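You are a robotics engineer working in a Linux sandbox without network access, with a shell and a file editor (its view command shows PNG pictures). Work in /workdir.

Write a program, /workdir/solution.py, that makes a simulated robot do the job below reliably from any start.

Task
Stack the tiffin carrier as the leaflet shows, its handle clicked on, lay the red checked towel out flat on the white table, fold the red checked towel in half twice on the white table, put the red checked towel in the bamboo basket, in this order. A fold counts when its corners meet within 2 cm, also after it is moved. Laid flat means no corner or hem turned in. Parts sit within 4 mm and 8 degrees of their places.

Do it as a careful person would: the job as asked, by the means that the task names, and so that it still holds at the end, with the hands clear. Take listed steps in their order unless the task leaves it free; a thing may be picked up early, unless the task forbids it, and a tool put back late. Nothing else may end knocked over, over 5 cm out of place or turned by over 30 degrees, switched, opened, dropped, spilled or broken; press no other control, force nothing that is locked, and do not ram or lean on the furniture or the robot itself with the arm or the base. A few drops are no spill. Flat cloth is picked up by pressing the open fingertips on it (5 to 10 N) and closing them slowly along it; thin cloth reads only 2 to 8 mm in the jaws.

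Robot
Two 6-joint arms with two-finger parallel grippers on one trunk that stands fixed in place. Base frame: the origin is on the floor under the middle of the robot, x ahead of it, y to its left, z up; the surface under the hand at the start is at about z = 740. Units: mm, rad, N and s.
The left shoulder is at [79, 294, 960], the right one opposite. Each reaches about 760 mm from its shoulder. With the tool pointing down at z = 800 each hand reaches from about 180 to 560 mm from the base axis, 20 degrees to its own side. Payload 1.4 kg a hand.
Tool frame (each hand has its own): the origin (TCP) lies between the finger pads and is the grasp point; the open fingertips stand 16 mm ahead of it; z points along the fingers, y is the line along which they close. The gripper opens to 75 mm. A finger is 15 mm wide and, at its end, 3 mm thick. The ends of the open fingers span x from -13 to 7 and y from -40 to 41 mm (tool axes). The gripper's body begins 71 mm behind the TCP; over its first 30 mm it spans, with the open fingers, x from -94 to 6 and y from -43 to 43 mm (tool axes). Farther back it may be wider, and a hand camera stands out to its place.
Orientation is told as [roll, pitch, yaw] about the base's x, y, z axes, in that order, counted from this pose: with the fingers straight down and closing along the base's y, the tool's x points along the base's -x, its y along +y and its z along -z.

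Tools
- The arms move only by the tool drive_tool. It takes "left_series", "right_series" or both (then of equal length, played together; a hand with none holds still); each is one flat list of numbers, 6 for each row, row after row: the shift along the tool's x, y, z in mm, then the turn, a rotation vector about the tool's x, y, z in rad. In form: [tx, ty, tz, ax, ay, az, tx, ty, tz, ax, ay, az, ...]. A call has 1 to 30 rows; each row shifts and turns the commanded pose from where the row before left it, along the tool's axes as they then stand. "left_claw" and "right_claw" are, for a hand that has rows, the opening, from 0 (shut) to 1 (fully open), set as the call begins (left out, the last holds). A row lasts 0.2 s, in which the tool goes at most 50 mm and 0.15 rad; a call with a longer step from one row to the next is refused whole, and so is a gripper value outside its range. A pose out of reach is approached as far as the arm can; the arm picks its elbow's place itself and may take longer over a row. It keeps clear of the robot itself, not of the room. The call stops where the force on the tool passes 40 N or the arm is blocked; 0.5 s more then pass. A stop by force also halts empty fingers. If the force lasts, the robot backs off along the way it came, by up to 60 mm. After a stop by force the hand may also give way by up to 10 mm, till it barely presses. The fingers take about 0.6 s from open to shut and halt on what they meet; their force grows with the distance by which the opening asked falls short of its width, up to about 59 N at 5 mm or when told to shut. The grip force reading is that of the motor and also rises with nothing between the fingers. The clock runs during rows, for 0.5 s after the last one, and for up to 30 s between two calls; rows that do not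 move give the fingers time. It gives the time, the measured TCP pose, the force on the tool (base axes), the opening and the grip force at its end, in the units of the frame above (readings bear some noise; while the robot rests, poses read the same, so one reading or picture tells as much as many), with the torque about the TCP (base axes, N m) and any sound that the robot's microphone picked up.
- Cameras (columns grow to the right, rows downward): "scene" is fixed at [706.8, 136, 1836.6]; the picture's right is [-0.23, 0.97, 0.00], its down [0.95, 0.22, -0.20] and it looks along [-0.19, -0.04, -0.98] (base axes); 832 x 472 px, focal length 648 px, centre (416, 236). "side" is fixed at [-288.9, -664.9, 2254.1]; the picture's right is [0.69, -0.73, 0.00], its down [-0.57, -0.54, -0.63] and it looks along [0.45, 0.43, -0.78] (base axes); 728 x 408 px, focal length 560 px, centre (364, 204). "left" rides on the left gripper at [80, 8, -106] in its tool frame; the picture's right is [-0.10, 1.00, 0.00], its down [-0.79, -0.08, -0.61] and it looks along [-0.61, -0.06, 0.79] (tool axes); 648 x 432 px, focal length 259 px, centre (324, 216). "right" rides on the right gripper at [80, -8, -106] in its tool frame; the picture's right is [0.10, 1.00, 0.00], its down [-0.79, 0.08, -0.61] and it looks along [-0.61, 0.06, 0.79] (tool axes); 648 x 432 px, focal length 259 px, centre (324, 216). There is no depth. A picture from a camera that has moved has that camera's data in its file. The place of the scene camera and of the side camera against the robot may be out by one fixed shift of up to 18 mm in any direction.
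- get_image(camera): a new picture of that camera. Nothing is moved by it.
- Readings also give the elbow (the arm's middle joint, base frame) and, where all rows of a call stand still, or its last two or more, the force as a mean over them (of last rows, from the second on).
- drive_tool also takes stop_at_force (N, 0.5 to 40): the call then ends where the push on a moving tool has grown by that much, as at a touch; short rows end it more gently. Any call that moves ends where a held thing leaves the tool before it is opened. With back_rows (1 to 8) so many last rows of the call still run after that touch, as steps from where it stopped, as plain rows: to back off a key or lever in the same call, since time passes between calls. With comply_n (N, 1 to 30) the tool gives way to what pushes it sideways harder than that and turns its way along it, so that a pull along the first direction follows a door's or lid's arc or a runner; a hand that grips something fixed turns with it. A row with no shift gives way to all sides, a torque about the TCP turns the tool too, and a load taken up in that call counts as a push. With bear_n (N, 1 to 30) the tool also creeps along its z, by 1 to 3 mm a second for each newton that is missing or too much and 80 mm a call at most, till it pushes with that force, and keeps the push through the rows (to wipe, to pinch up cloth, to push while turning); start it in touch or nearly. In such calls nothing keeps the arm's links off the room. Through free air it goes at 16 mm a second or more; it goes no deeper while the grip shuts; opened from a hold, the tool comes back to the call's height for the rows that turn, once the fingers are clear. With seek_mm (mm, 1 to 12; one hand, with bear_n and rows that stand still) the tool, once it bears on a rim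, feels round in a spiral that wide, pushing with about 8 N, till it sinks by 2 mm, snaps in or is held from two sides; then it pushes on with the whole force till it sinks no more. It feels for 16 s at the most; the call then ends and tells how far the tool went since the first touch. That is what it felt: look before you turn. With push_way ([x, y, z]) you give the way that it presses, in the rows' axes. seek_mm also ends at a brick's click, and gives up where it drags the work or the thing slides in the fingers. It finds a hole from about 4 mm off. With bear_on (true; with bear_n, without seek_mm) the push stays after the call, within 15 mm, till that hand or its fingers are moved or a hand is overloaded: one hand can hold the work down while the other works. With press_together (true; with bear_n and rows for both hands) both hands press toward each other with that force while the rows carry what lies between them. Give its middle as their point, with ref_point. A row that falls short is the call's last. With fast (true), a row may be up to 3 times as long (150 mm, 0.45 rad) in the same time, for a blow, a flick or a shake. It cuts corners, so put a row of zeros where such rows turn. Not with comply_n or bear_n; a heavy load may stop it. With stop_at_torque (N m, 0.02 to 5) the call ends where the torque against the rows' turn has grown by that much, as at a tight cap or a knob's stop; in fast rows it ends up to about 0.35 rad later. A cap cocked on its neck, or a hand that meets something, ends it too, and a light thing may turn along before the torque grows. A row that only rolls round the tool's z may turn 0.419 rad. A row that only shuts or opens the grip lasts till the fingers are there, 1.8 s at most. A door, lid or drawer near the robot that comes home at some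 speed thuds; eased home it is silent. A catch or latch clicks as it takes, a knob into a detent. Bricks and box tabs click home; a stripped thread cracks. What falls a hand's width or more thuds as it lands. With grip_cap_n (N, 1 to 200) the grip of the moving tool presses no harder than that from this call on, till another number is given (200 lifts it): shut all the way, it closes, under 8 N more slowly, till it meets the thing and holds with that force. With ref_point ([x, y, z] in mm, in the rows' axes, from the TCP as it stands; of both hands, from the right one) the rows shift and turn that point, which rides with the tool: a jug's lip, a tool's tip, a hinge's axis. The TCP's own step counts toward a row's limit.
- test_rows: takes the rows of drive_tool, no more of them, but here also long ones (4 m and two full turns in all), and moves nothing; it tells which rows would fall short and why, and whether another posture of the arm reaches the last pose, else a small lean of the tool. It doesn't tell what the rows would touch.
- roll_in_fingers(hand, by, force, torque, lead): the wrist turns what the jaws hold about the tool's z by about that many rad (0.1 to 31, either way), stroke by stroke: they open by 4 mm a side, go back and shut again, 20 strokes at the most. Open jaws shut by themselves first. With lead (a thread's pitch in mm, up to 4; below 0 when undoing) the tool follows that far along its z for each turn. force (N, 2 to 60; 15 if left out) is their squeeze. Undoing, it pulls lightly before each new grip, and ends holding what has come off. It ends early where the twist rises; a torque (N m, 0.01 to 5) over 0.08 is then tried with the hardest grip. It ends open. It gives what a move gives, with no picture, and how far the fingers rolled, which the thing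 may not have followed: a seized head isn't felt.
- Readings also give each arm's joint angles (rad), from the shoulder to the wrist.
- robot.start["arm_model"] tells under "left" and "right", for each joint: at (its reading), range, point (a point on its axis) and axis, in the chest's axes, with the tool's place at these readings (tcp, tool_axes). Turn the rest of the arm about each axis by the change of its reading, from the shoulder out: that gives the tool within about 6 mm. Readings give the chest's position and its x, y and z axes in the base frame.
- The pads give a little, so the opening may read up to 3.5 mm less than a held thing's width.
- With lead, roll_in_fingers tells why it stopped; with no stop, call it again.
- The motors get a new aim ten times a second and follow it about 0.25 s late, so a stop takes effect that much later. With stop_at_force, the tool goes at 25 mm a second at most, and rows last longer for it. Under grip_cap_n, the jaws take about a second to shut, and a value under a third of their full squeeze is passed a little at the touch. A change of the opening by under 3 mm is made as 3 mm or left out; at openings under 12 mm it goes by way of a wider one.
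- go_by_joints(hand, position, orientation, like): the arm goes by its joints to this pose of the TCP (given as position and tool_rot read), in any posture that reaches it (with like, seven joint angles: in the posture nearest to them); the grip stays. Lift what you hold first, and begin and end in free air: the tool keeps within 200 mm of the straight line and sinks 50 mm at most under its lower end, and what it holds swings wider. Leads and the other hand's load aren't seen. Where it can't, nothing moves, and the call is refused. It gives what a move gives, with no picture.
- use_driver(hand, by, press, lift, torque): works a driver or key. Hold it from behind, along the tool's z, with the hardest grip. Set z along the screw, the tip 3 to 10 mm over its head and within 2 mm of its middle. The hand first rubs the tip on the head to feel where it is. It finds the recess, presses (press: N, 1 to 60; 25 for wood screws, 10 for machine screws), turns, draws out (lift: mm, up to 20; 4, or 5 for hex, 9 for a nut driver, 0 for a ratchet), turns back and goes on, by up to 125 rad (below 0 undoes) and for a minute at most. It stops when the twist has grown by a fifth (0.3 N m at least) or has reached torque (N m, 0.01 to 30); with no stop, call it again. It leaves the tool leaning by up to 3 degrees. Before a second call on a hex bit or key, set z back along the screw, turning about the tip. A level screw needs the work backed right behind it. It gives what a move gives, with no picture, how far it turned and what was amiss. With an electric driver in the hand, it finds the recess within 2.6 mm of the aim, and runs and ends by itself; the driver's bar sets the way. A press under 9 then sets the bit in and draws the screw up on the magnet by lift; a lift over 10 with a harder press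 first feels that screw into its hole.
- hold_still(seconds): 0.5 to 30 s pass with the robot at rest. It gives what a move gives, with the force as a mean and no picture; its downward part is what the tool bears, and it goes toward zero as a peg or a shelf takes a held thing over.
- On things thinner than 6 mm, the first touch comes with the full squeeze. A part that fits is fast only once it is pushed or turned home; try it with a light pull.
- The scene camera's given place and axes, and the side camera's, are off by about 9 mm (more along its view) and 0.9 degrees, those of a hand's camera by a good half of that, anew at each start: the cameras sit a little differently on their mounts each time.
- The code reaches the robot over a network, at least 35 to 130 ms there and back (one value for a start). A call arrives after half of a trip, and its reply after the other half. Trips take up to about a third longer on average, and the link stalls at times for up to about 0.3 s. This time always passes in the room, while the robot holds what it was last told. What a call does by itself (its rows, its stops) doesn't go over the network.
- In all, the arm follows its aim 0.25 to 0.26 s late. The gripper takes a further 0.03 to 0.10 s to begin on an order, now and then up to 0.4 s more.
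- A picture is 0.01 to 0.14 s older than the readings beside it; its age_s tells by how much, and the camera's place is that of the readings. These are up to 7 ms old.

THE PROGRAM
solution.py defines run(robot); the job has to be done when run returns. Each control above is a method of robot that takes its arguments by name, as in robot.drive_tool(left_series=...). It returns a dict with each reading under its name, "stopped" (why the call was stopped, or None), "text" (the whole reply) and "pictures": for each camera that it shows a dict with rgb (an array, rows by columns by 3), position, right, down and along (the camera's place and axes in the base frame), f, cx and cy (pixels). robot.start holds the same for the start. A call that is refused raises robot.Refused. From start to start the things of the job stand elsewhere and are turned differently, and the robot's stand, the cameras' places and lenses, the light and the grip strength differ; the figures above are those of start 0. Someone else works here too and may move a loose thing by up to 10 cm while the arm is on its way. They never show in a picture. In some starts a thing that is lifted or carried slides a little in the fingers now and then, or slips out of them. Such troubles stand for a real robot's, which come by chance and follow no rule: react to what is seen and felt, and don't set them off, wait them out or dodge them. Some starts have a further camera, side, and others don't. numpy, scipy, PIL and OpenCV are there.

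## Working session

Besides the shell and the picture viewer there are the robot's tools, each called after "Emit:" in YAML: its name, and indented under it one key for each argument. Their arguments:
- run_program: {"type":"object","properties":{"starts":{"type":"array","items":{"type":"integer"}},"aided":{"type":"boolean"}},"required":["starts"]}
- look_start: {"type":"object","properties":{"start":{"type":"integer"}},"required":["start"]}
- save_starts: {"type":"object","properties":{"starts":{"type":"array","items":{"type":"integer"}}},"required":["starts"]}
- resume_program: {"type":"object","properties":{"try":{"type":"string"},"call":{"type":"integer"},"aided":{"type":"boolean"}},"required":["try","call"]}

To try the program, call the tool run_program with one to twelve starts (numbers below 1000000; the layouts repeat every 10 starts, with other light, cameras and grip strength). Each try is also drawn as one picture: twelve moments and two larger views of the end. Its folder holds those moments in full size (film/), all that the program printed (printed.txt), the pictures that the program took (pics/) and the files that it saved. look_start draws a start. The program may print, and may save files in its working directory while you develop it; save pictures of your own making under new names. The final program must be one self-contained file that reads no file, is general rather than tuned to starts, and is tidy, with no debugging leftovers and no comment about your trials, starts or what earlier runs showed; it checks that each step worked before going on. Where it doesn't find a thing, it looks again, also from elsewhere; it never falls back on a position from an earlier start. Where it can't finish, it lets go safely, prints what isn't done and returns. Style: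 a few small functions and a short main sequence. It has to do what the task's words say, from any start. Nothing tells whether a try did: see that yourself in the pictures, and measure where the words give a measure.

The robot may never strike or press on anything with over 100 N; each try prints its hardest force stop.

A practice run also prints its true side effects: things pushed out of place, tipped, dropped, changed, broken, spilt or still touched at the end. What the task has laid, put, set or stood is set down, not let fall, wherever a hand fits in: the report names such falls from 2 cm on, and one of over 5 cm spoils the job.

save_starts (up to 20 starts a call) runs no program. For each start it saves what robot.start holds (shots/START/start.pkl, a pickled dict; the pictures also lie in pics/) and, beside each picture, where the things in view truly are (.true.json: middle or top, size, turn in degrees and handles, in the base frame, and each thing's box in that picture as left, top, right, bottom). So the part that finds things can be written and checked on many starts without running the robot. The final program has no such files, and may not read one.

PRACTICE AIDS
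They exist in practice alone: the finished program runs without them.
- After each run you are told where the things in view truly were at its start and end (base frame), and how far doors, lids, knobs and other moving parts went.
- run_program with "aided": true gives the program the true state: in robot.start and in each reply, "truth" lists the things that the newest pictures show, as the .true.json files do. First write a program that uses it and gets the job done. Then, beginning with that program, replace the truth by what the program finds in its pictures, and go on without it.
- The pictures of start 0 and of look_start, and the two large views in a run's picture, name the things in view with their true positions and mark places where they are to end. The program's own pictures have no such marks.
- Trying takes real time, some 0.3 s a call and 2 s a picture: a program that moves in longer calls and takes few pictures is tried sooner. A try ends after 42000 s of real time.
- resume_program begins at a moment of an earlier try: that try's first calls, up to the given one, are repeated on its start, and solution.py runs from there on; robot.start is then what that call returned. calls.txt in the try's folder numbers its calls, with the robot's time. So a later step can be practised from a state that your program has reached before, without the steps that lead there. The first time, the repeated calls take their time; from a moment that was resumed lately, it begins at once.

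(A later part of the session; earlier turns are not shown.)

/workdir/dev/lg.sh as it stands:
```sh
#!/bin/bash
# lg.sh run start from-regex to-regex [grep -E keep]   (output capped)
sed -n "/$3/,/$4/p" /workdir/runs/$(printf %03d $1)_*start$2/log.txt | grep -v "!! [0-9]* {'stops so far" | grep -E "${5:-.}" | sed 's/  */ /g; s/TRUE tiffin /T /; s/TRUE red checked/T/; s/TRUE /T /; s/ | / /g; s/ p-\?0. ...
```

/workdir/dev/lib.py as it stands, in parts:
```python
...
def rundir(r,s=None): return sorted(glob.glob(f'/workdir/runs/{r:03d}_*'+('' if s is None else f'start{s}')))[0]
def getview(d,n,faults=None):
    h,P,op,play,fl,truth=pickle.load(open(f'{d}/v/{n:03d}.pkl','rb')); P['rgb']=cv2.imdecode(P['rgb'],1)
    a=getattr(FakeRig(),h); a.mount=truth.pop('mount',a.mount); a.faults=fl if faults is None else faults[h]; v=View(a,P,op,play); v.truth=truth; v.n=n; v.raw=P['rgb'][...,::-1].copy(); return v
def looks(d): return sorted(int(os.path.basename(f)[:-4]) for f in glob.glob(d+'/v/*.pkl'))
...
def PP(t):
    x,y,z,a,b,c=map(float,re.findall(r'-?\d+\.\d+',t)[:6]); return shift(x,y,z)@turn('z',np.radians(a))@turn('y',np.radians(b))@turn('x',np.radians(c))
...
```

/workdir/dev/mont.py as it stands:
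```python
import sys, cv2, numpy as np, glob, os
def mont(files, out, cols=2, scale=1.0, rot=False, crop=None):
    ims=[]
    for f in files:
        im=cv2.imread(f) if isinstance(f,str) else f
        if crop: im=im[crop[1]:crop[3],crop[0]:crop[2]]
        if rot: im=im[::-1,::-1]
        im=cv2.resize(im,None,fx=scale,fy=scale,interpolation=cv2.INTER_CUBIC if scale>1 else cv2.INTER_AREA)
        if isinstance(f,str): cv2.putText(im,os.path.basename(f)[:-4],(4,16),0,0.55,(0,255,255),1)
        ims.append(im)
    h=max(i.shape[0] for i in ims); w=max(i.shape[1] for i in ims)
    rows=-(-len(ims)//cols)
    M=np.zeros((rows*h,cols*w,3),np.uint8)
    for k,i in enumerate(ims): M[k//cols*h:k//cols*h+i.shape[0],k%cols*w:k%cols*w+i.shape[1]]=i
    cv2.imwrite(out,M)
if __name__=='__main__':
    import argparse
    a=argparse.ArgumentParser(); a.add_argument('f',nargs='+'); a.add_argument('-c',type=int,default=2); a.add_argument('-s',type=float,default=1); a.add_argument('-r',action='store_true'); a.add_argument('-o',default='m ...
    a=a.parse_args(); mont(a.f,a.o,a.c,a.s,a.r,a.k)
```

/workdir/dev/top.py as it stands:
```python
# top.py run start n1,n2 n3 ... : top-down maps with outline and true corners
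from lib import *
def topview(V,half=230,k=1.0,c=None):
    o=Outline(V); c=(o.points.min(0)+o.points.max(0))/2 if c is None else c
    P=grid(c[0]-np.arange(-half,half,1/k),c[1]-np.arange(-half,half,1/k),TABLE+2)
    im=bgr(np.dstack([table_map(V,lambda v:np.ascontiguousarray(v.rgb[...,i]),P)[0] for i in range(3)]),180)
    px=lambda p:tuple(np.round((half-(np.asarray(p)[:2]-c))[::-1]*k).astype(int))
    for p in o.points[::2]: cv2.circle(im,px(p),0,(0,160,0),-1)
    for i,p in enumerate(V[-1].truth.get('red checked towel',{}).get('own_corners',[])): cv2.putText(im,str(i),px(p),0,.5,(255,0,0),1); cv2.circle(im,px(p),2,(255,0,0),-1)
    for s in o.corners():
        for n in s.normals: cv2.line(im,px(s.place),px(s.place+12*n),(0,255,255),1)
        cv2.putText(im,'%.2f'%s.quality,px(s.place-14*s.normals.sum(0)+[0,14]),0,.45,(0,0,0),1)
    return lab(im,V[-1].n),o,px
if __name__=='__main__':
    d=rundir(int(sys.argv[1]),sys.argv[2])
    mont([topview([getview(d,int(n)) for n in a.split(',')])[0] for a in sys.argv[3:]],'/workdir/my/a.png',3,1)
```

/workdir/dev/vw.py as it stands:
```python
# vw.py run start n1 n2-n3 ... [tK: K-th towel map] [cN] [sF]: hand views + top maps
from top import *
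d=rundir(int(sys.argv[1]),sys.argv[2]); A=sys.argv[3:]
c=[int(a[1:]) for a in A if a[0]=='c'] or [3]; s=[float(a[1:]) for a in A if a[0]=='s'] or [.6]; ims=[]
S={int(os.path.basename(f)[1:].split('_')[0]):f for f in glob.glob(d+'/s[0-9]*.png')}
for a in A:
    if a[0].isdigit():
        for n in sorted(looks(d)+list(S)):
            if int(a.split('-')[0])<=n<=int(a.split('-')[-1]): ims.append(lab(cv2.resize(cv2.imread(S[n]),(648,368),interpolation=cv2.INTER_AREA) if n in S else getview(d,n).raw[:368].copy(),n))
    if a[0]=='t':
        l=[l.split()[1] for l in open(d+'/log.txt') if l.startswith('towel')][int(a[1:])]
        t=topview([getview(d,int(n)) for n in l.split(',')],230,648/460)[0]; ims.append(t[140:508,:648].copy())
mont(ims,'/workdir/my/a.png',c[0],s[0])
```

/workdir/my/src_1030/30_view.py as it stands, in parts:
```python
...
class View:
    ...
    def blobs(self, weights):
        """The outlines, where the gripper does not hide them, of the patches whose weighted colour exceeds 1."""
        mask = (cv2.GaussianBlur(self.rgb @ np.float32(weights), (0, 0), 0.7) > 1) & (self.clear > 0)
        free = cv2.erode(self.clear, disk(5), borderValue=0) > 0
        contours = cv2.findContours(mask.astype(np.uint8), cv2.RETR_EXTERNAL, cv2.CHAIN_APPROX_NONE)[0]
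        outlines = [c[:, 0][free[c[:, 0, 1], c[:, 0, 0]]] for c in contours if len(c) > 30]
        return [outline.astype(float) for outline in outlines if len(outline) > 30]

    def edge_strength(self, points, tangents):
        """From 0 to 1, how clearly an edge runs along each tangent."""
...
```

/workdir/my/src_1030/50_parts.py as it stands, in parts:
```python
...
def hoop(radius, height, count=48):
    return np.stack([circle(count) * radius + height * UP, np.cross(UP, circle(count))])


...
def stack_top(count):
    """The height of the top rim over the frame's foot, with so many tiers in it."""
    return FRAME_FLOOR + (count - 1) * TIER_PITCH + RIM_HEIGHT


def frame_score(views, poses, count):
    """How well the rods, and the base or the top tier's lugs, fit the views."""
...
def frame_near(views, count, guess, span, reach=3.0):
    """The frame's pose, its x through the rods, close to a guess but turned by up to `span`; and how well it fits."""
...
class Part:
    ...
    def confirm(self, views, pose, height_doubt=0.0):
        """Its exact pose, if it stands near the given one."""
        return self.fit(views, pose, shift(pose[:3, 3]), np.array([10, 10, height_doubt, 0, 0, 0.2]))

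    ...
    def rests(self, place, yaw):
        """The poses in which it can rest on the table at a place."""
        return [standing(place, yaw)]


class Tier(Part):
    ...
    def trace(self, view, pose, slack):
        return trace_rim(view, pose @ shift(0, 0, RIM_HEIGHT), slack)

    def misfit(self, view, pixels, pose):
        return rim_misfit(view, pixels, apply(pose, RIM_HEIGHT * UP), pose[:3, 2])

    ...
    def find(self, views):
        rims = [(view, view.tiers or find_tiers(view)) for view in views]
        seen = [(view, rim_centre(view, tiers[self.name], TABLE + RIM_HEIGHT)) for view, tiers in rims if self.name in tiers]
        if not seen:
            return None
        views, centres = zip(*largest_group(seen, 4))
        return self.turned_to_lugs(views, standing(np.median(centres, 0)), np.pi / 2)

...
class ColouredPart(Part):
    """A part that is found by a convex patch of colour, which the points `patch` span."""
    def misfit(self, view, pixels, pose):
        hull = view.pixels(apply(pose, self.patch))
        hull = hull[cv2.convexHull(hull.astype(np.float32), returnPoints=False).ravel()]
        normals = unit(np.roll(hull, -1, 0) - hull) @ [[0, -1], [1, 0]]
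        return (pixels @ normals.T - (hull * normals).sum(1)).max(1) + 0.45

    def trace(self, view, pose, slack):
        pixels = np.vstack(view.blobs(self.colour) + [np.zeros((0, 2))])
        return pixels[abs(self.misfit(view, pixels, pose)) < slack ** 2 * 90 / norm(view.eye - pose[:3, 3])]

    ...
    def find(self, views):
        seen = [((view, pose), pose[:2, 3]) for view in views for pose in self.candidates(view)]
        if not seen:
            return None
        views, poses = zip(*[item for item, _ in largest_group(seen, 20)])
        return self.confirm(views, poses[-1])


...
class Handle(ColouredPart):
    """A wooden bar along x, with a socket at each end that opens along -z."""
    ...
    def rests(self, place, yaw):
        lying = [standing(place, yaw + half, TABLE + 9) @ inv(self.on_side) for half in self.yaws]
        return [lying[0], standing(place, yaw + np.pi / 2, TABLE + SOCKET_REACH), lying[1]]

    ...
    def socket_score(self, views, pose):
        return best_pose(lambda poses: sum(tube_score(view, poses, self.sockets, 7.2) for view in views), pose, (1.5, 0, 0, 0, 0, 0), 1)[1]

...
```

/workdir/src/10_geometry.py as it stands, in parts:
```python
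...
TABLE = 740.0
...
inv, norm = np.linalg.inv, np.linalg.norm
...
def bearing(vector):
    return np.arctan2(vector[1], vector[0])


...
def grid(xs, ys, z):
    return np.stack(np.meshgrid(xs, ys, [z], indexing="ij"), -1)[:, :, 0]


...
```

```bash
cd /workdir/dev; sed -n 56,90p ../src/50_parts.py; sed -n 112,301p ../src/50_parts.py
```

```text
def frame_score(views, poses, count):
    """How well the rods, and the base or the top tier's lugs, fit the views."""
    rods = both_ends(strokes(((ROD_OFFSET, 0, 10 + count * TIER_PITCH), (ROD_OFFSET, 0, ROD_HEIGHT)), spacing=6 - count))
    lugs = LUGS + [[(stack_top(count) - RIM_HEIGHT) * UP], [0 * UP]]
    base = lugs if count else np.hstack([hoop(54, 4), hoop(50.5, 5), TABS])
    scores = np.mean([(tube_score(view, poses, rods, ROD_RADIUS), outline_score(view, poses, base)) for view in views], 0)
    return np.sqrt(scores[0] * scores[1])


def frame_near(views, count, guess, span, reach=3.0):
    """The frame's pose, its x through the rods, close to a guess but turned by up to `span`; and how well it fits."""
    def score(poses):
        return frame_score(views, poses, count) * np.exp(-((poses - guess)[..., :2, 3] ** 2).sum(-1) / 40)

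    offsets = np.arange(-reach, reach + 1, 1.5)
    poses = guess @ np.array([standing((x, y), yaw, 0) for x in offsets for y in offsets for yaw in np.arange(-span, span, 0.02)])
    return best_pose(score, poses[score(poses).argmax()], (2, 2, 0, 0, 0, 0.03))


def find_frame(views, count, others):
    """Search the table for the frame with so many tiers in it, away from the other parts."""
    places = grid(np.arange(220, 620, 2.5), np.arange(0, 560, 2.5), TABLE)
    ring = hoop(54, stack_top(count), 24) if count else hoop(52.5, 4, 24)
    votes = sum(view.edge_strength(places[:, :, None] + ring[0], ring[1]).mean(-1) for view in views)
    for part in others:
        if part.pose is not None and part.pose[2, 3] < TABLE + 3:
            votes *= norm(places - part.pose[:3, 3], axis=-1) > 90
    found = []
    for _ in range(12):
        _, _, _, (column, row) = cv2.minMaxLoc(votes)
        cv2.circle(votes, (column, row), 6, 0, -1)
        found.append(frame_near(views, count, standing(places[row, column]), np.pi / 2, 0))
    return frame_near(views, count, max(found, key=lambda item: item[1])[0], 0.12)


    def __init__(self, name, seat):
        self.name, self.seat, self.pose = name, seat, None

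    def fit(self, views, guess, pivot, spreads, first=None):
        """The pose that its outline shows, about `spreads` from the guess in the pivot's axes; None if it is not there."""
        def moved(step):
            return pivot @ step_pose(step * spreads) @ inv(pivot) @ guess

        def misfits(step):
            errors = [softened(self.misfit(view, pixels, moved(step))[:, None], slack / 4) for view, pixels in traces]
            return np.concatenate([step] + [7 * error / np.sqrt(len(error)) for error in errors])

        step, pose = np.zeros(6), guess if first is None else first
        for slack in (6.0, 3.0):
            traces = [(view, self.trace(view, pose, slack)) for view in views]
            traces = [(view, pixels) for view, pixels in traces if len(pixels) >= 30]
            if not traces:
                return None
            step = least_squares(misfits, step, ftol=1e-4, max_nfev=30).x
            pose = moved(step)
        errors = np.concatenate([self.misfit(view, pixels, pose) for view, pixels in traces])
        return pose if np.percentile(abs(errors), 60) < 2.5 else None

    def confirm(self, views, pose, height_doubt=0.0):
        """Its exact pose, if it stands near the given one."""
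        return self.fit(views, pose, shift(pose[:3, 3]), np.array([10, 10, height_doubt, 0, 0, 0.2]))

    def stances(self):
        return [self.pose @ turn("z", yaw) for yaw in self.yaws]

    def rests(self, place, yaw):
        """The poses in which it can rest on the table at a place."""
        return [standing(place, yaw)]


class Tier(Part):
    """A bowl with two forked lugs along its x. It is held by its wall."""

    weight = 3.5
    slide = np.array([8, 0.7, 8, 0.02, 0.3, 0.06])      # how it may shift and turn between the fingers
    guides = np.array([[ROD_OFFSET, 0, LUG_HEIGHT - 2], [-ROD_OFFSET, 0, LUG_HEIGHT - 2]])
    body = np.vstack([circle(16) * 52, circle(6) * 25, circle(16) * 56 + 52 * UP, guides * [1.12, 1, 1]])

    def trace(self, view, pose, slack):
        return trace_rim(view, pose @ shift(0, 0, RIM_HEIGHT), slack)

    def misfit(self, view, pixels, pose):
        return rim_misfit(view, pixels, apply(pose, RIM_HEIGHT * UP), pose[:3, 2])

    @staticmethod
    def turned_to_lugs(views, pose, span, trust=0.0):
        if pose is None:
            return None
        yaws = np.arange(-span, span, 0.004)
        poses = np.array([pose @ turn("z", yaw) for yaw in yaws])
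        scores = gaussian_filter1d(sum(outline_score(view, poses, LUGS) for view in views), 2)
        return poses[(scores * (1 + trust * np.exp(-(yaws / 0.06) ** 2))).argmax()]

    def find(self, views):
        rims = [(view, view.tiers or find_tiers(view)) for view in views]
        seen = [(view, rim_centre(view, tiers[self.name], TABLE + RIM_HEIGHT)) for view, tiers in rims if self.name in tiers]
        if not seen:
            return None
        views, centres = zip(*largest_group(seen, 4))
        return self.turned_to_lugs(views, standing(np.median(centres, 0)), np.pi / 2)

    def in_hand(self, view, guess):
        rim, radii = inv(view.tool) @ guess @ shift(0, 0, RIM_HEIGHT), np.array([RIM_RADIUS + RIM_BEAD])
        starts = [view.tool @ turn("y", pitch) for pitch in (0, -0.3, 0.3)]
        tool, _ = max((best_pose(lambda tools: rim_edge(view, tools @ rim, radii, 36).mean((-1, -2)), start, (6, 0, 8, 0, 0.16, 0.08), 3)
                       for start in starts), key=lambda found: found[1])
        pose = self.fit([view], guess, view.tool, self.slide, tool @ inv(view.tool) @ guess)
        return self.turned_to_lugs([view], pose, 0.35, trust=0.5)

    def grips(self):
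        return [Grip(turn("z", side * slant) @ shift(11 * lean - 9, 51.8 * side, RIM_HEIGHT - 13) @ turn("y", -lean) @ DOWN @ shift(-TIP),
                     3, 0.2 * abs(lean - 0.15) + 0.1 * slant)
                for side in (1, -1) for slant in (0.17, 0.26, 0.45, 0.7) for lean in (0, 0.08, 0.15, 0.22, 0.3, 0.45, 0.6)]


def largest_group(found, spread):
    """Of (item, place) pairs, those that most others agree with."""
    places = np.array([place for _, place in found])
    near = norm(places[:, None] - places, axis=-1) < spread
    return list(itertools.compress(found, near[near.sum(1).argmax()]))


class ColouredPart(Part):
    """A part that is found by a convex patch of colour, which the points `patch` span."""

    def misfit(self, view, pixels, pose):
        hull = view.pixels(apply(pose, self.patch))
        hull = hull[cv2.convexHull(hull.astype(np.float32), returnPoints=False).ravel()]
        normals = unit(np.roll(hull, -1, 0) - hull) @ [[0, -1], [1, 0]]
        return (pixels @ normals.T - (hull * normals).sum(1)).max(1) + 0.45

    def trace(self, view, pose, slack):
        pixels = np.vstack(view.blobs(self.colour) + [np.zeros((0, 2))])
        return pixels[abs(self.misfit(view, pixels, pose)) < slack ** 2 * 90 / norm(view.eye - pose[:3, 3])]

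    def in_hand(self, view, guess):
        return guess if len(self.trace(view, guess, 6.0)) >= 30 else None

    def candidates(self, view):
        """Poses on the table at which a patch of this colour has the right shape."""
        for pixels in view.blobs(self.colour):
            places = view.on_level(pixels, TABLE + 12)[:, :2]
            centre, size, angle = cv2.minAreaRect(places.astype(np.float32))
            if 65 < max(size) < 125 and 230 < centre[0] < 760 and abs(centre[1] - 100) < 400:
                for guess in self.rests(centre, np.radians(angle + 90 * (size[0] > size[1])))[:2]:
                    pose = self.confirm([view], guess)
                    if pose is not None and np.percentile(abs(self.misfit(view, pixels, pose)), 80) < 2.5:
                        yield pose
                        break

    def find(self, views):
        seen = [((view, pose), pose[:2, 3]) for view in views for pose in self.candidates(view)]
        if not seen:
            return None
        views, poses = zip(*[item for item, _ in largest_group(seen, 20)])
        return self.confirm(views, poses[-1])


class Lid(ColouredPart):
    """A green disc that is held by its knob."""

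    weight = 0.8
    yaws = np.arange(24) * np.pi / 12
    colour = (-7, 14, -7)
    patch = circle(60) * 53.1 + 7.8 * UP
    body = np.vstack([circle(16) * 54, circle(6) * 25, 27 * UP])

    def in_hand(self, view, guess):
        pose = self.fit([view], guess, view.tool, np.array([1.5, 0.5, 1.5, 0.02, 0.1, 0.01]))
        return super().in_hand(view, guess) if pose is None else pose

    def grips(self):
        return [Grip(shift(0, 0, 22) @ turn("y", -lean) @ DOWN @ shift(-1, 0, 3 * lean - 10), 16, 0.25 * abs(lean - 0.2))
                for lean in np.arange(0.1, 0.91, 0.1)]


class Handle(ColouredPart):
    """A wooden bar along x, with a socket at each end that opens along -z."""

    weight = 0.6
    colour = (20, 0, -24)
    patch = np.array(list(itertools.product((-1, 1), repeat=3)))[:, None] * [[40.4, 8.2, 4.8], [40.4, 6.2, 6.8]]
    patch = patch.reshape(-1, 3)
    guides = np.array([[ROD_OFFSET, 0, -SOCKET_REACH], [-ROD_OFFSET, 0, -SOCKET_REACH]])
    body = np.vstack([patch[::2], guides, guides * [1.12, 1, 0], [[0, 0, 7]]])
    sockets = both_ends(strokes(((ROD_OFFSET, 0, -6), (ROD_OFFSET, 0, -SOCKET_REACH))))
    on_side = turn("x", -np.pi / 2) @ turn("z", np.pi / 2)     # axes of a lying handle: x along the sockets, z up

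    @property
    def upright(self):
        return self.pose[2, 2] > 0.7

    def rests(self, place, yaw):
        lying = [standing(place, yaw + half, TABLE + 9) @ inv(self.on_side) for half in self.yaws]
        return [lying[0], standing(place, yaw + np.pi / 2, TABLE + SOCKET_REACH), lying[1]]

    def stances(self):
        return super().stances() if self.upright else [self.pose]

    def find(self, views):
        """It may lie on either side or stand on its sockets."""
        bar = super().find(views)
        if bar is None:
            return None
        views = sorted((view for view in views if view.sees(apply(bar, self.patch)).mean() > 0.4),
                       key=lambda view: norm(view.eye - bar[:3, 3]))[:6]
        guesses = self.rests(bar[:2, 3], bearing(bar[:2, 0]) + np.pi / 2)
        poses = [pose for pose in (self.confirm(views, guess) for guess in guesses) if pose is not None]
        note('handle stances', *[self.socket_score(views, pose) for pose in poses])
        return max(poses, key=lambda pose: self.socket_score(views, pose), default=None)

    def socket_score(self, views, pose):
        return best_pose(lambda poses: sum(tube_score(view, poses, self.sockets, 7.2) for view in views), pose, (1.5, 0, 0, 0, 0, 0), 1)[1]

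    def grips(self):
        """From above, across the wood."""
        axes, width = (np.eye(4), 18) if self.upright else (self.on_side @ shift(0, 0, 5) @ turn("z", np.pi / 2), 14)
        return [Grip(axes @ turn("z", yaw) @ turn("y", -lean) @ DOWN @ shift(2, 0, -6), width, 0.4 * lean)
                for yaw in self.yaws[:2 - self.upright] for lean in (0, 0.1, 0.2, 0.35, 0.5, 0.65)]

    def socket_grips(self):
        """On a socket of the lying handle, at a slant that allows it to be tipped upright."""
        return [Grip(self.on_side @ shift(17.5, end, -4.5) @ turn("y", -0.83) @ DOWN @ shift(-TIP), 15, 0) for end in (ROD_OFFSET, -ROD_OFFSET)]
```

```bash
cd /workdir/dev; CAP=900 ./lg.sh 37 34 "take handle" "TROUBLE" | head -12; echo; for s in 31 38; do CAP=1700 ./lg.sh 37 $s "take handle" "TROUBLE" | head -17; echo; done; grep -h "^frame" ../runs/037_start3*/log.txt | grep -v "<" | tr '\n' ' '; for s in 31 32; do grep -B4 "TROUBLE the frame" ../runs/037_start$s/log.txt | cut -c1-150; done
```

```text
take handle left <64.0 10.0 -9.1 y90.0 p42.4 r0.0> <502.6 166.0 749.0 y-86.4 p0.0 r90.0> <426.8 60.8 762.8 y135.0 p0.0 r2.9>
 . 208 l t272 n12 <528.4 105.3 808.5 y4.7 p-48.0 r-0.4> F [-1.5,1.8,1.6] op 35.00
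 . 209 l t273 n1 <526.0 102.7 805.9 y4.0 p-47.8 r-0.3> F [1.2,-0.1,0.4] op 35.00
 look 210
seen None
TROUBLE the handle is not where it was (stack_carrier put_on stand_up take)

take handle left <64.0 10.0 -9.1 y90.0 p42.4 r0.0> <554.8 100.8 749.0 y-87.1 p0.0 r90.0> <421.3 60.0 762.8 y135.0 p0.0 r2.9>
 . 263 l t322 n14 <575.0 43.0 803.9 y4.0 p-46.6 r-0.6> F [-4.0,3.4,0.4] op 35.00
 . 264 l t323 n1 <576.8 37.0 806.9 y3.5 p-47.8 r-0.7> F [0.6,0.8,0.2] op 35.00
 look 265
seen <554.7 98.1 749.0 y-87.2 p0.0 r90.0>
 . 266 l t324 n3 <577.0 34.7 767.2 y2.7 p-47.7 r-0.1> F [0.0,0.3,0.2] op 35.00
 . 267 l t325 n3 <574.0 34.3 746.5 y2.5 p-47.9 r0.5> F [-3.7,1.9,1.5] op 35.00
 . 268 l t326 n1 <575.2 33.4 745.8 y2.7 p-48.0 r0.2> F [-0.9,1.7,0.5] op 35.00
 . 269 l t327 n1 <575.6 33.3 746.0 y2.8 p-47.9 r0.1> F [0.9,-0.6,-0.2] op 35.00
 . 270 l t328 n1 <576.0 34.0 745.3 y2.8 p-47.9 r0.0> F [-1.3,0.3,0.8] op 35.00
 . 271 l t329 n3 <576.6 34.4 744.5 y3.2 p-47.6 r-0.2> F [-0.4,1.7,0.1] op 13.70
 T handle ([563,103,749],-87,90)
 . 272 l t331 n5 <569.0 37.3 789.5 y1.6 p-45.6 r1.3> F [0.3,2.0,-2.4] op 13.70
 T handle ([556,106,795],-88,88)
 . 273 l t331 n1 <573.8 35.2 801.0 y2.5 p-47.0 r0.2> F [0.4,-1.1,-1.4] op 13.70
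 T handle ([561,104,805],-88,89)
 look 274

take handle left <64.0 10.0 -9.1 y90.0 p42.4 r0.0> <561.7 158.8 749.0 y-82.5 p0.0 r90.0> <414.8 100.8 762.8 y135.0 p0.0 r2.9>
 . 296 l t342 n14 <588.2 100.4 807.4 y8.6 p-47.7 r-0.4> F [-4.1,1.7,0.8] op 35.10
 . 297 l t343 n1 <588.8 99.0 806.5 y7.7 p-47.7 r-0.0> F [-0.2,-0.3,0.2] op 35.10
 look 298
seen <559.8 159.4 749.0 y-84.4 p0.0 r90.0>
 . 299 l t344 n3 <585.3 96.9 767.4 y5.5 p-48.0 r0.3> F [-0.7,0.2,0.5] op 35.10
 . 300 l t345 n3 <582.9 95.7 746.0 y5.4 p-47.7 r-0.2> F [1.3,-1.3,1.1] op 35.10
 . 301 l t346 n1 <583.0 95.4 745.0 y5.2 p-47.6 r-0.1> F [-4.6,2.6,2.3] op 35.10
 . 302 l t347 n1 <583.6 96.4 745.0 y5.4 p-47.5 r-0.1> F [-0.9,0.6,-0.6] op 35.10
 . 303 l t348 n3 <584.1 97.1 744.5 y5.5 p-47.5 r0.2> F [-0.2,0.5,1.7] op 13.90
 T handle ([577,160,749],-84,90)
 . 304 l t350 n5 <576.7 100.5 789.5 y4.7 p-45.8 r1.3> F [0.0,0.1,-1.8] op 13.90
 T handle ([570,163,794],-84,88)
 . 305 l t351 n1 <582.2 97.8 802.5 y5.7 p-47.2 r-0.1> F [-1.9,0.5,-1.0] op 13.90
 T handle ([575,160,806],-84,89)
 look 306
held <64.0 10.0 -9.6 y90.0 p42.5 r0.0>

frame 0.29 0.29 frame 0.24 0.27 frame 0.37 0.32 frame 0.46 0.48 frame 0.26 0.27 frame 0.30 0.32 frame 0.50 0.52 frame 0.31 0.30 frame 0.39 0.33 frame 0.24 0.24       TRUE tiffin lid ([352,200,955],-115,0)
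   look 183 left
held <-5.3 0.4 29.5 | y0.1 p-46.3 r-0.2>
frame <417.7 294.1 835.4 | y-91.4 p-0.1 r-0.4> <412.6 293.5 835.4 | y-90.5 p-0.1 r-0.4>
TROUBLE the frame is not where it was (stack_carrier put_on check_frame)
      TRUE tiffin lid ([367,151,952],-90,1)
   look 181 left
held <-2.0 0.3 29.4 | y-0.1 p-47.3 r0.3>
frame <423.2 251.5 836.1 | y-89.7 p-0.1 r-0.5> <416.1 254.0 836.1 | y-87.7 p-0.1 r-0.5>
TROUBLE the frame is not where it was (stack_carrier put_on check_frame)
```

```bash
cd /workdir/dev; for s in 31 38; do grep -m1 -B14 "TROUBLE the left hand is blocked" ../runs/037_start$s/log.txt | sed 's/  */ /g' | cut -c1-130 | awk 'NR<9||NR>13'; echo; done;  CAP=2500 ./lg.sh 37 38 "take handle" "STATE" "^(take|inspect|TROUBLE|found|handle|depths)|!!" | cut -c1-130; grep -B12 "TROUBLE the handle has not" ../runs/037_start38/log.txt | sed 's/  */ /g' | cut -c1-110; python3 vw.py 37 34 210 222 224 226 228 230 c3 s0.75
```

```text
found again <421.8 62.2 749.0 | y-46.7 p0.0 r90.0>
take handle left <64.0 10.0 -9.1 | y90.0 p42.4 r0.0> <421.8 62.2 749.0 | y-46.7 p0.0 r90.0> <421.3 60.0 762.8 | y135.0 p0.0 r2.9>
 . 291 l t357 n10 <481.0 29.7 808.9 | y43.7 p-47.2 r-0.4> F [-2.5,5.8,-0.5] op 35.00
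 . 292 l t357 n1 <479.5 27.3 806.9 | y44.0 p-47.6 r-0.7> F [0.2,-1.6,-0.3] op 35.00
 look 293 left
seen <411.5 52.6 749.0 | y-47.1 p0.0 r90.0>
 . 294 l t359 n3 <466.1 18.5 768.0 | y42.0 p-47.6 r0.8> F [0.4,-1.2,0.6] op 35.00
 . 295 l t360 n3 <476.1 16.5 757.3 | y44.3 p-49.7 r-2.0> F [-0.3,0.7,2.4] op 35.00
 . 300 l t364 n1 <474.0 16.2 755.0 | y43.6 p-49.1 r-1.3> F [1.8,-2.9,14.3] op 34.60
TROUBLE the left hand is blocked (stack_carrier put_on stand_up take move settle)

found again <417.4 96.6 749.0 | y-47.4 p0.0 r90.0>
take handle left <-64.0 10.0 -9.1 | y90.0 p42.4 r0.0> <417.4 96.6 749.0 | y-47.4 p0.0 r90.0> <414.8 100.8 762.8 | y135.0 p0.0 r2.9
 . 324 l t377 n9 <388.7 154.9 807.4 | y43.9 p-47.3 r-0.9> F [-0.2,-0.5,0.9] op 34.80
 . 325 l t378 n1 <387.4 155.4 804.2 | y43.1 p-47.7 r-0.3> F [0.7,-0.4,1.8] op 34.80
 look 326 left
seen <405.2 92.2 749.0 | y-47.5 p0.0 r90.0>
 . 327 l t379 n3 <374.8 152.3 767.0 | y42.2 p-47.7 r0.0> F [0.2,0.2,0.9] op 34.80
 . 328 l t380 n3 <382.6 154.5 756.7 | y43.0 p-50.4 r-0.6> F [-2.3,0.9,5.3] op 34.80
 . 333 l t384 n1 <381.7 152.0 753.4 | y43.7 p-49.9 r-1.5> F [-5.0,4.2,22.8] op 34.20
TROUBLE the left hand is blocked (stack_carrier put_on stand_up take move settle)

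take handle left <64.0 10.0 -9.1 y90.0 p42.4 r0.0> <561.7 158.8 749.0 y-82.5 p0.0 r90.0> <414.8 100.8 762.8 y135.0 p0.0 r2.9>
handle stances 0.04 0.34 0.39
found again <417.4 96.6 749.0 y-47.4 p0.0 r90.0>
take handle left <-64.0 10.0 -9.1 y90.0 p42.4 r0.0> <417.4 96.6 749.0 y-47.4 p0.0 r90.0> <414.8 100.8 762.8 y135.0 p0.0 r2.9>
TROUBLE the left hand is blocked (stack_carrier put_on stand_up take move settle)
handle stances 0.15 1.00 0.69
inspect <420.1 348.3 y86.2> <0.3 0.5 -0.2 y0.2 p1.3 r0.3>
take handle left <-2.0 0.0 6.0 y0.0> <406.7 92.0 762.5 y-41.8> <420.1 348.3 930.5 y86.2>
depths [13.4,12.8]
TROUBLE the handle has not clicked on (stack_carrier put_on click_on)
handle stances 0.18 0.67 0.54
inspect <414.6 350.1 y-84.8> <0.0 1.7 -0.3 y-3.7 p-0.2 r-0.7>
take handle left <-2.0 0.0 6.0 y0.0> <406.5 88.4 762.5 y-41.1> <414.6 350.1 930.5 y-84.8>
depths [12.2,12.4]
 !! 453 {'heard': 'snap'}
inspect <414.3 350.6 y-84.7> <-0.5 -0.9 -0.4 y0.5 p0.5 r-5.3>
 . 388 l t463 n12 <420.8 340.5 919.2 | y85.9 p0.5 r-0.9> F [1.3,2.6,5.0] op 17.40 bear_n=6 push_way=[-0.000742
 TRUE tiffin frame ([421,348,831],-90,0)
 TRUE rice tier ([422,348,770],-89,0)
 TRUE tiffin handle ([426,348,922],-94,1)
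 . 389 l t466 n12 <420.4 342.0 906.7 | y86.1 p0.8 r-1.8> F [-2.0,1.2,13.0] op 17.40 bear_n=14 push_way=[-0.009
 TRUE tiffin frame ([421,348,831],-89,0)
 TRUE rice tier ([422,347,770],-89,0)
 TRUE rendang tier ([422,348,816],-89,0)
 TRUE green bean tier ([421,348,862],91,0)
 TRUE tiffin handle ([426,348,912],-94,10)
 . 390 l t469 n12 <419.9 342.3 907.8 | y86.1 p0.7 r-1.7> F [-3.4,0.1,3.7] op 17.40 bear_n=1 push_way=[-0.01358
 TRUE tiffin handle ([426,349,912],-94,10)
TROUBLE the handle has not clicked on (stack_carrier put_on click_on)
```

View /workdir/my/a.png

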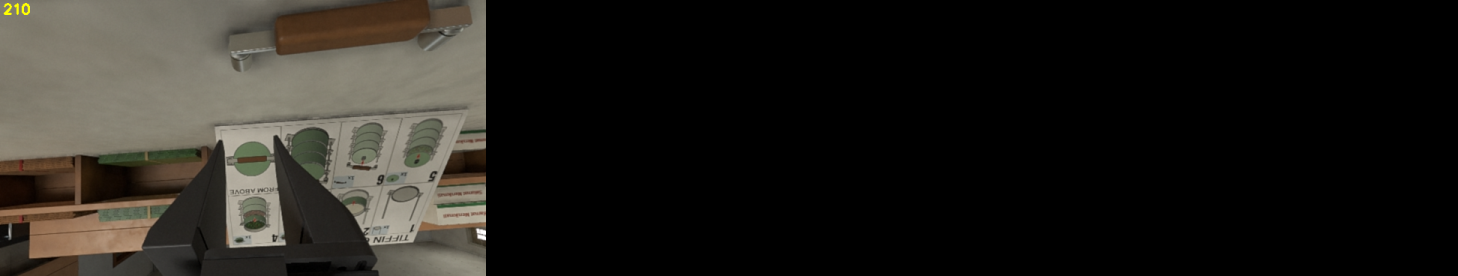

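```bash
cd /workdir/dev; cat > t40.py <<'E'
from lib import *
d=rundir(37,34); v=getview(d,210); H=Handle('h',0)
w=v.rgb@np.float32(H.colour); print(v.raw[150,150],v.rgb[150,150],v.rgb[20,200],v.rgb[120,500],v.rgb[40,470],v.rgb[90,470],[len(b) for b in v.blobs(H.colour)])
ims=[np.clip(w*25+100,0,255).astype(np.uint8)[...,None].repeat(3,2)]; ims[0][w>1,2]=255
def before(d,pat,k,which=0):
    N=[];out=[]
    for l in open(d+'/log.txt'):
        if l.startswith('   look'): N.append(int(l.split()[1]))
        if re.match(pat,l): out.append((N[-k:],l))
    return out
if __name__=='__main__':
    N,l=before(d,'survey',7)[2]; V=[getview(d,n) for n in N]; ims+=[V[0].raw,V[2].raw]
    for s in range(30,40):
        d=rundir(37,s)
        for N,l in before(d,'found again',3):
            if 'r90' not in l and '762' not in l: continue
            V=[getview(d,n) for n in N]; bar=ColouredPart.find(H,V); out=[]
            for g in H.rests(bar[:2,3],bearing(bar[:2,0])+np.pi/2):
                p=H.confirm(V,g)
                if p is None: out.append(None); continue
                e=np.concatenate([H.misfit(v,H.trace(v,p,6),p) for v in V]); out.append('%.2f/%.2f'%(H.socket_score(V,p),abs(e).mean()))
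            print(s,V[-1].truth['tiffin handle']['tilt'],out)
    mont(ims,'/workdir/my/a.png',3,.75)
E
python3 t40.py
```

```text
[119 134 138] [1.01 1.01 1.01] [0.88 0.89 0.89] [1.   1.   0.99] [0.63 0.43 0.29] [1.   1.   1.01] [193, 46, 82, 146, 718, 549]
30 0 ['0.06/4.01', '0.54/0.57', '0.39/4.01']
31 0 ['0.03/3.66', '0.31/0.70', '0.36/3.66']
32 0 ['0.04/4.04', '0.64/0.63', '0.18/4.04']
33 0 ['0.07/3.75', '0.39/0.71', '0.17/3.75']
35 0 ['0.03/3.94', '0.73/0.51', '0.30/3.94']
36 0 ['0.05/4.09', '0.54/0.59', '0.17/4.09']
38 0 ['0.04/4.33', '0.34/0.66', '0.39/4.33']
39 0 ['0.03/3.91', '0.42/0.50', '0.22/3.91']
```

View /workdir/my/a.png

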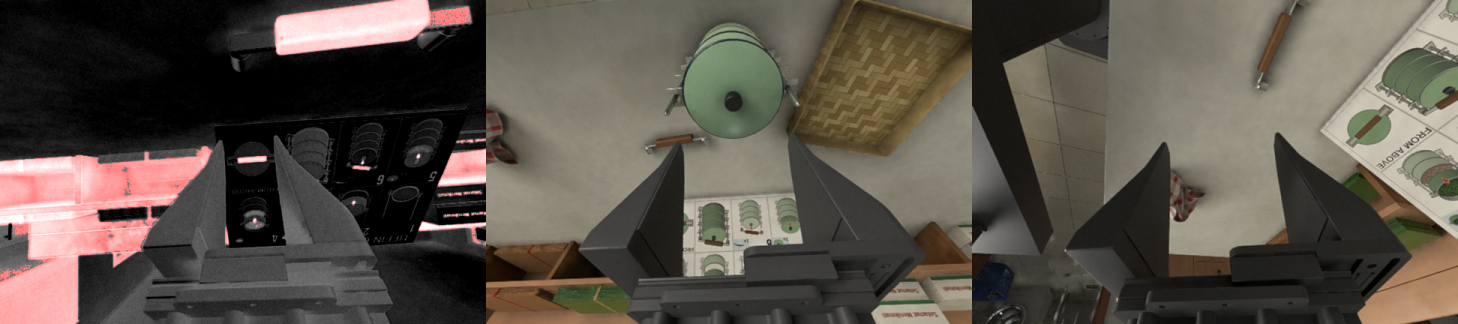

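```bash
cd /workdir/dev; cat >> lib.py <<'E'
def before(d,pat,k):
    N=[];out=[]
    for l in open(d+'/log.txt'):
        if l.startswith('   look'): N.append(int(l.split()[1]))
        if re.match(pat,l): out.append((N[-k:],l))
    return out
def views_after(d,N):
    h=getview(d,N[-1]).arm.name; nxt=[n for n in looks(d) if n>N[-1]][:8]
    F=[v.arm.faults for v in (getview(d,n) for n in nxt) if v.arm.name==h]
    return [getview(d,n,{h:F[0]} if F else None) for n in N]
E
cat > t41.py <<'E'
from lib import *
for s,k in ((34,2),(38,1),(31,2),(37,1)):
    d=rundir(37,s); N,l=before(d,'survey',7)[k]; V=views_after(d,N)
    old=[PP(x) for n,x in before(d,'inspect',1) if n[0]<N[0]][-1]; count=3 if s!=37 else 2
    print(s,old[:2,3],np.degrees(bearing(old[:2,0])),l[:40])
    places = grid(np.arange(220, 620, 2.5), np.arange(0, 560, 2.5), TABLE)
    for h in (0,4):
        ring = hoop(54, stack_top(count)+h, 24)
        E=np.array([view.edge_strength(places[:, :, None] + ring[0], ring[1]).mean(-1) for view in V]); votes=E.sum(0)
        near=norm(places-old[:3,3],axis=-1)<10; i=np.unravel_index((votes*near).argmax(),votes.shape); j=np.unravel_index((votes*~near).argmax(),votes.shape)
        print('  ',h,places[i][:2],votes[i],E[(slice(None),*i)],places[j][:2],votes[j])
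    p,sc=frame_near(V,count,old,.12); print('   near',p[:2,3],np.degrees(bearing(p[:2,0])),sc,'found',frame_score(V,PP(l),count))
    N2=[n for n,x in before(d,'inspect',3) if n[0]>N[0]][0]; W=[getview(d,n) for n in N2]
    p,sc=frame_near(W,count,old,.12); print('   insp',p[:2,3],np.degrees(bearing(p[:2,0])),sc)
E
python3 t41.py; grep -E "^   cal left|^inspect" ../runs/037_start38/log.txt | cut -c1-120
```

```text
34 [362.9 298.4] 88.8 survey <591.2 279.8 740.0 | y88.5 p0.0 r
   0 [365. 300.] 1.8994777863387247 [0.56 0.57 0.   0.   0.16 0.39 0.22] [367.5 307.5] 0.7306500846606964
   4 [365.  302.5] 1.8286893409618332 [0.67 0.49 0.   0.   0.16 0.4  0.11] [612.5 155. ] 0.7010531275749847
   near [363.46 298.5 ] 88.51502454368901 0.0873662113128584 found 0.10768104616976798
   insp [365.84 295.34] 81.92450645843012 0.0
38 [417.4 348.1] -90.8 survey <419.6 347.4 740.0 | y85.9 p0.0 r
   0 [420.  347.5] 1.956723864480294 [0.52 0.74 0.   0.   0.15 0.18 0.37] [425. 340.] 0.8033356125311295
   4 [420.  347.5] 2.137882718660938 [0.61 0.74 0.   0.   0.14 0.27 0.38] [407.5 350. ] 0.7473878509301037
   near [416.81 347.46] -91.65943669269623 0.19043890871215136 found 0.19030572813062305
   insp [416.85 348.52] -90.93855494584972 0.32521943029856676
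31 [417.5 296.5] 89.30000000000001 survey <420.6 294.8 740.0 | y85.8 p0.0 r
   0 [420.  292.5] 1.8790123191181558 [0.57 0.62 0.   0.   0.11 0.31 0.27] [422.5 287.5] 0.764821960795341
   4 [417.5 292.5] 2.2909462448383247 [0.58 0.59 0.   0.   0.24 0.34 0.54] [422.5 287.5] 0.7957691409254523
   near [417.73 295.15] 88.5322365545247 0.16885419773914165 found 0.15248097580994596
   insp [417.38 295.53] 89.34537825737438 0.2842759526900729
37 [398.8 254.6] -2.1 survey <398.4 254.8 740.0 | y-2.5 p0.0 r
   0 [400. 255.] 3.338277612700545 [0.72 0.6  0.14 0.   0.54 0.77 0.58] [390. 260.] 1.618014152515398
   4 [397.5 255. ] 2.8430865510507393 [0.71 0.57 0.14 0.   0.44 0.55 0.44] [387.5 252.5] 1.5628350890235934
   near [398.36 254.72] -2.551362400016979 0.21257520957528964 found 0.21352571119946814
   insp [398.14 254.79] -1.9336130562940073 0.42506212929542686
   cal left [0.2,0.5,0.2,4.2,-1.5,-1.8] [2.8,-0.6,10.9] [11.2,0.7,-3.7] 24.4s 3222223
   cal left [0.2,0.5,0.1,4.2,-1.5,-1.9] [2.9,-0.4,11.3] [11.3,0.7,-3.2] 3.9s 3222233
inspect <415.4 347.7 740.0 | y-90.6 p0.0 r0.0> <-1.3 -0.4 3.2 | y0.1 p0.3 r-1.6>
inspect <416.3 347.5 740.0 | y-90.4 p0.0 r0.0> <0.4 -0.2 2.8 | y-0.2 p0.1 r-1.3>
inspect <417.2 346.9 740.0 | y-90.1 p0.0 r0.0> <0.2 -0.2 2.1 | y-0.3 p0.4 r-0.7>
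inspect <417.7 346.9 740.0 | y-90.0 p0.0 r0.0> <-0.2 -0.4 2.1 | y-0.1 p0.5 r-0.9>
inspect <416.5 348.3 740.0 | y-90.7 p0.0 r0.0> <1.4 -1.0 2.3 | y0.6 p-0.4 r-1.1>
inspect <417.4 348.1 740.0 | y-90.8 p0.0 r0.0> <0.2 2.1 1.2 | y0.1 p0.2 r-1.1>
   cal left [0.2,0.5,-0.2,4.5,-1.3,-2.1] [3.2,-0.5,11.3] [10.9,0.6,-5.8] 3.2s 3222233122110000000000
   cal left [0.2,0.5,-0.2,4.5,-1.3,-2.1] [3.2,-0.5,11.3] [10.9,0.6,-5.8] 1.5s 3222233122110000000000
inspect <420.1 348.3 740.0 | y86.2 p0.0 r0.0> <0.3 0.5 -0.2 | y0.2 p1.3 r0.3>
   cal left [0.2,0.5,-0.2,4.5,-1.3,-2.1] [3.2,-0.5,11.3] [10.9,0.6,-5.8] 1.7s 322223312211000000000000000000
   cal left [0.2,0.5,-0.2,4.5,-1.3,-2.1] [3.2,-0.5,11.3] [10.9,0.6,-5.8] 1.6s 322223312211000000000000000000
inspect <414.6 350.1 740.0 | y-84.8 p0.0 r0.0> <0.0 1.7 -0.3 | y-3.7 p-0.2 r-0.7>
inspect <414.3 350.6 740.0 | y-84.7 p0.0 r0.0> <-0.5 -0.9 -0.4 | y0.5 p0.5 r-5.3>
```

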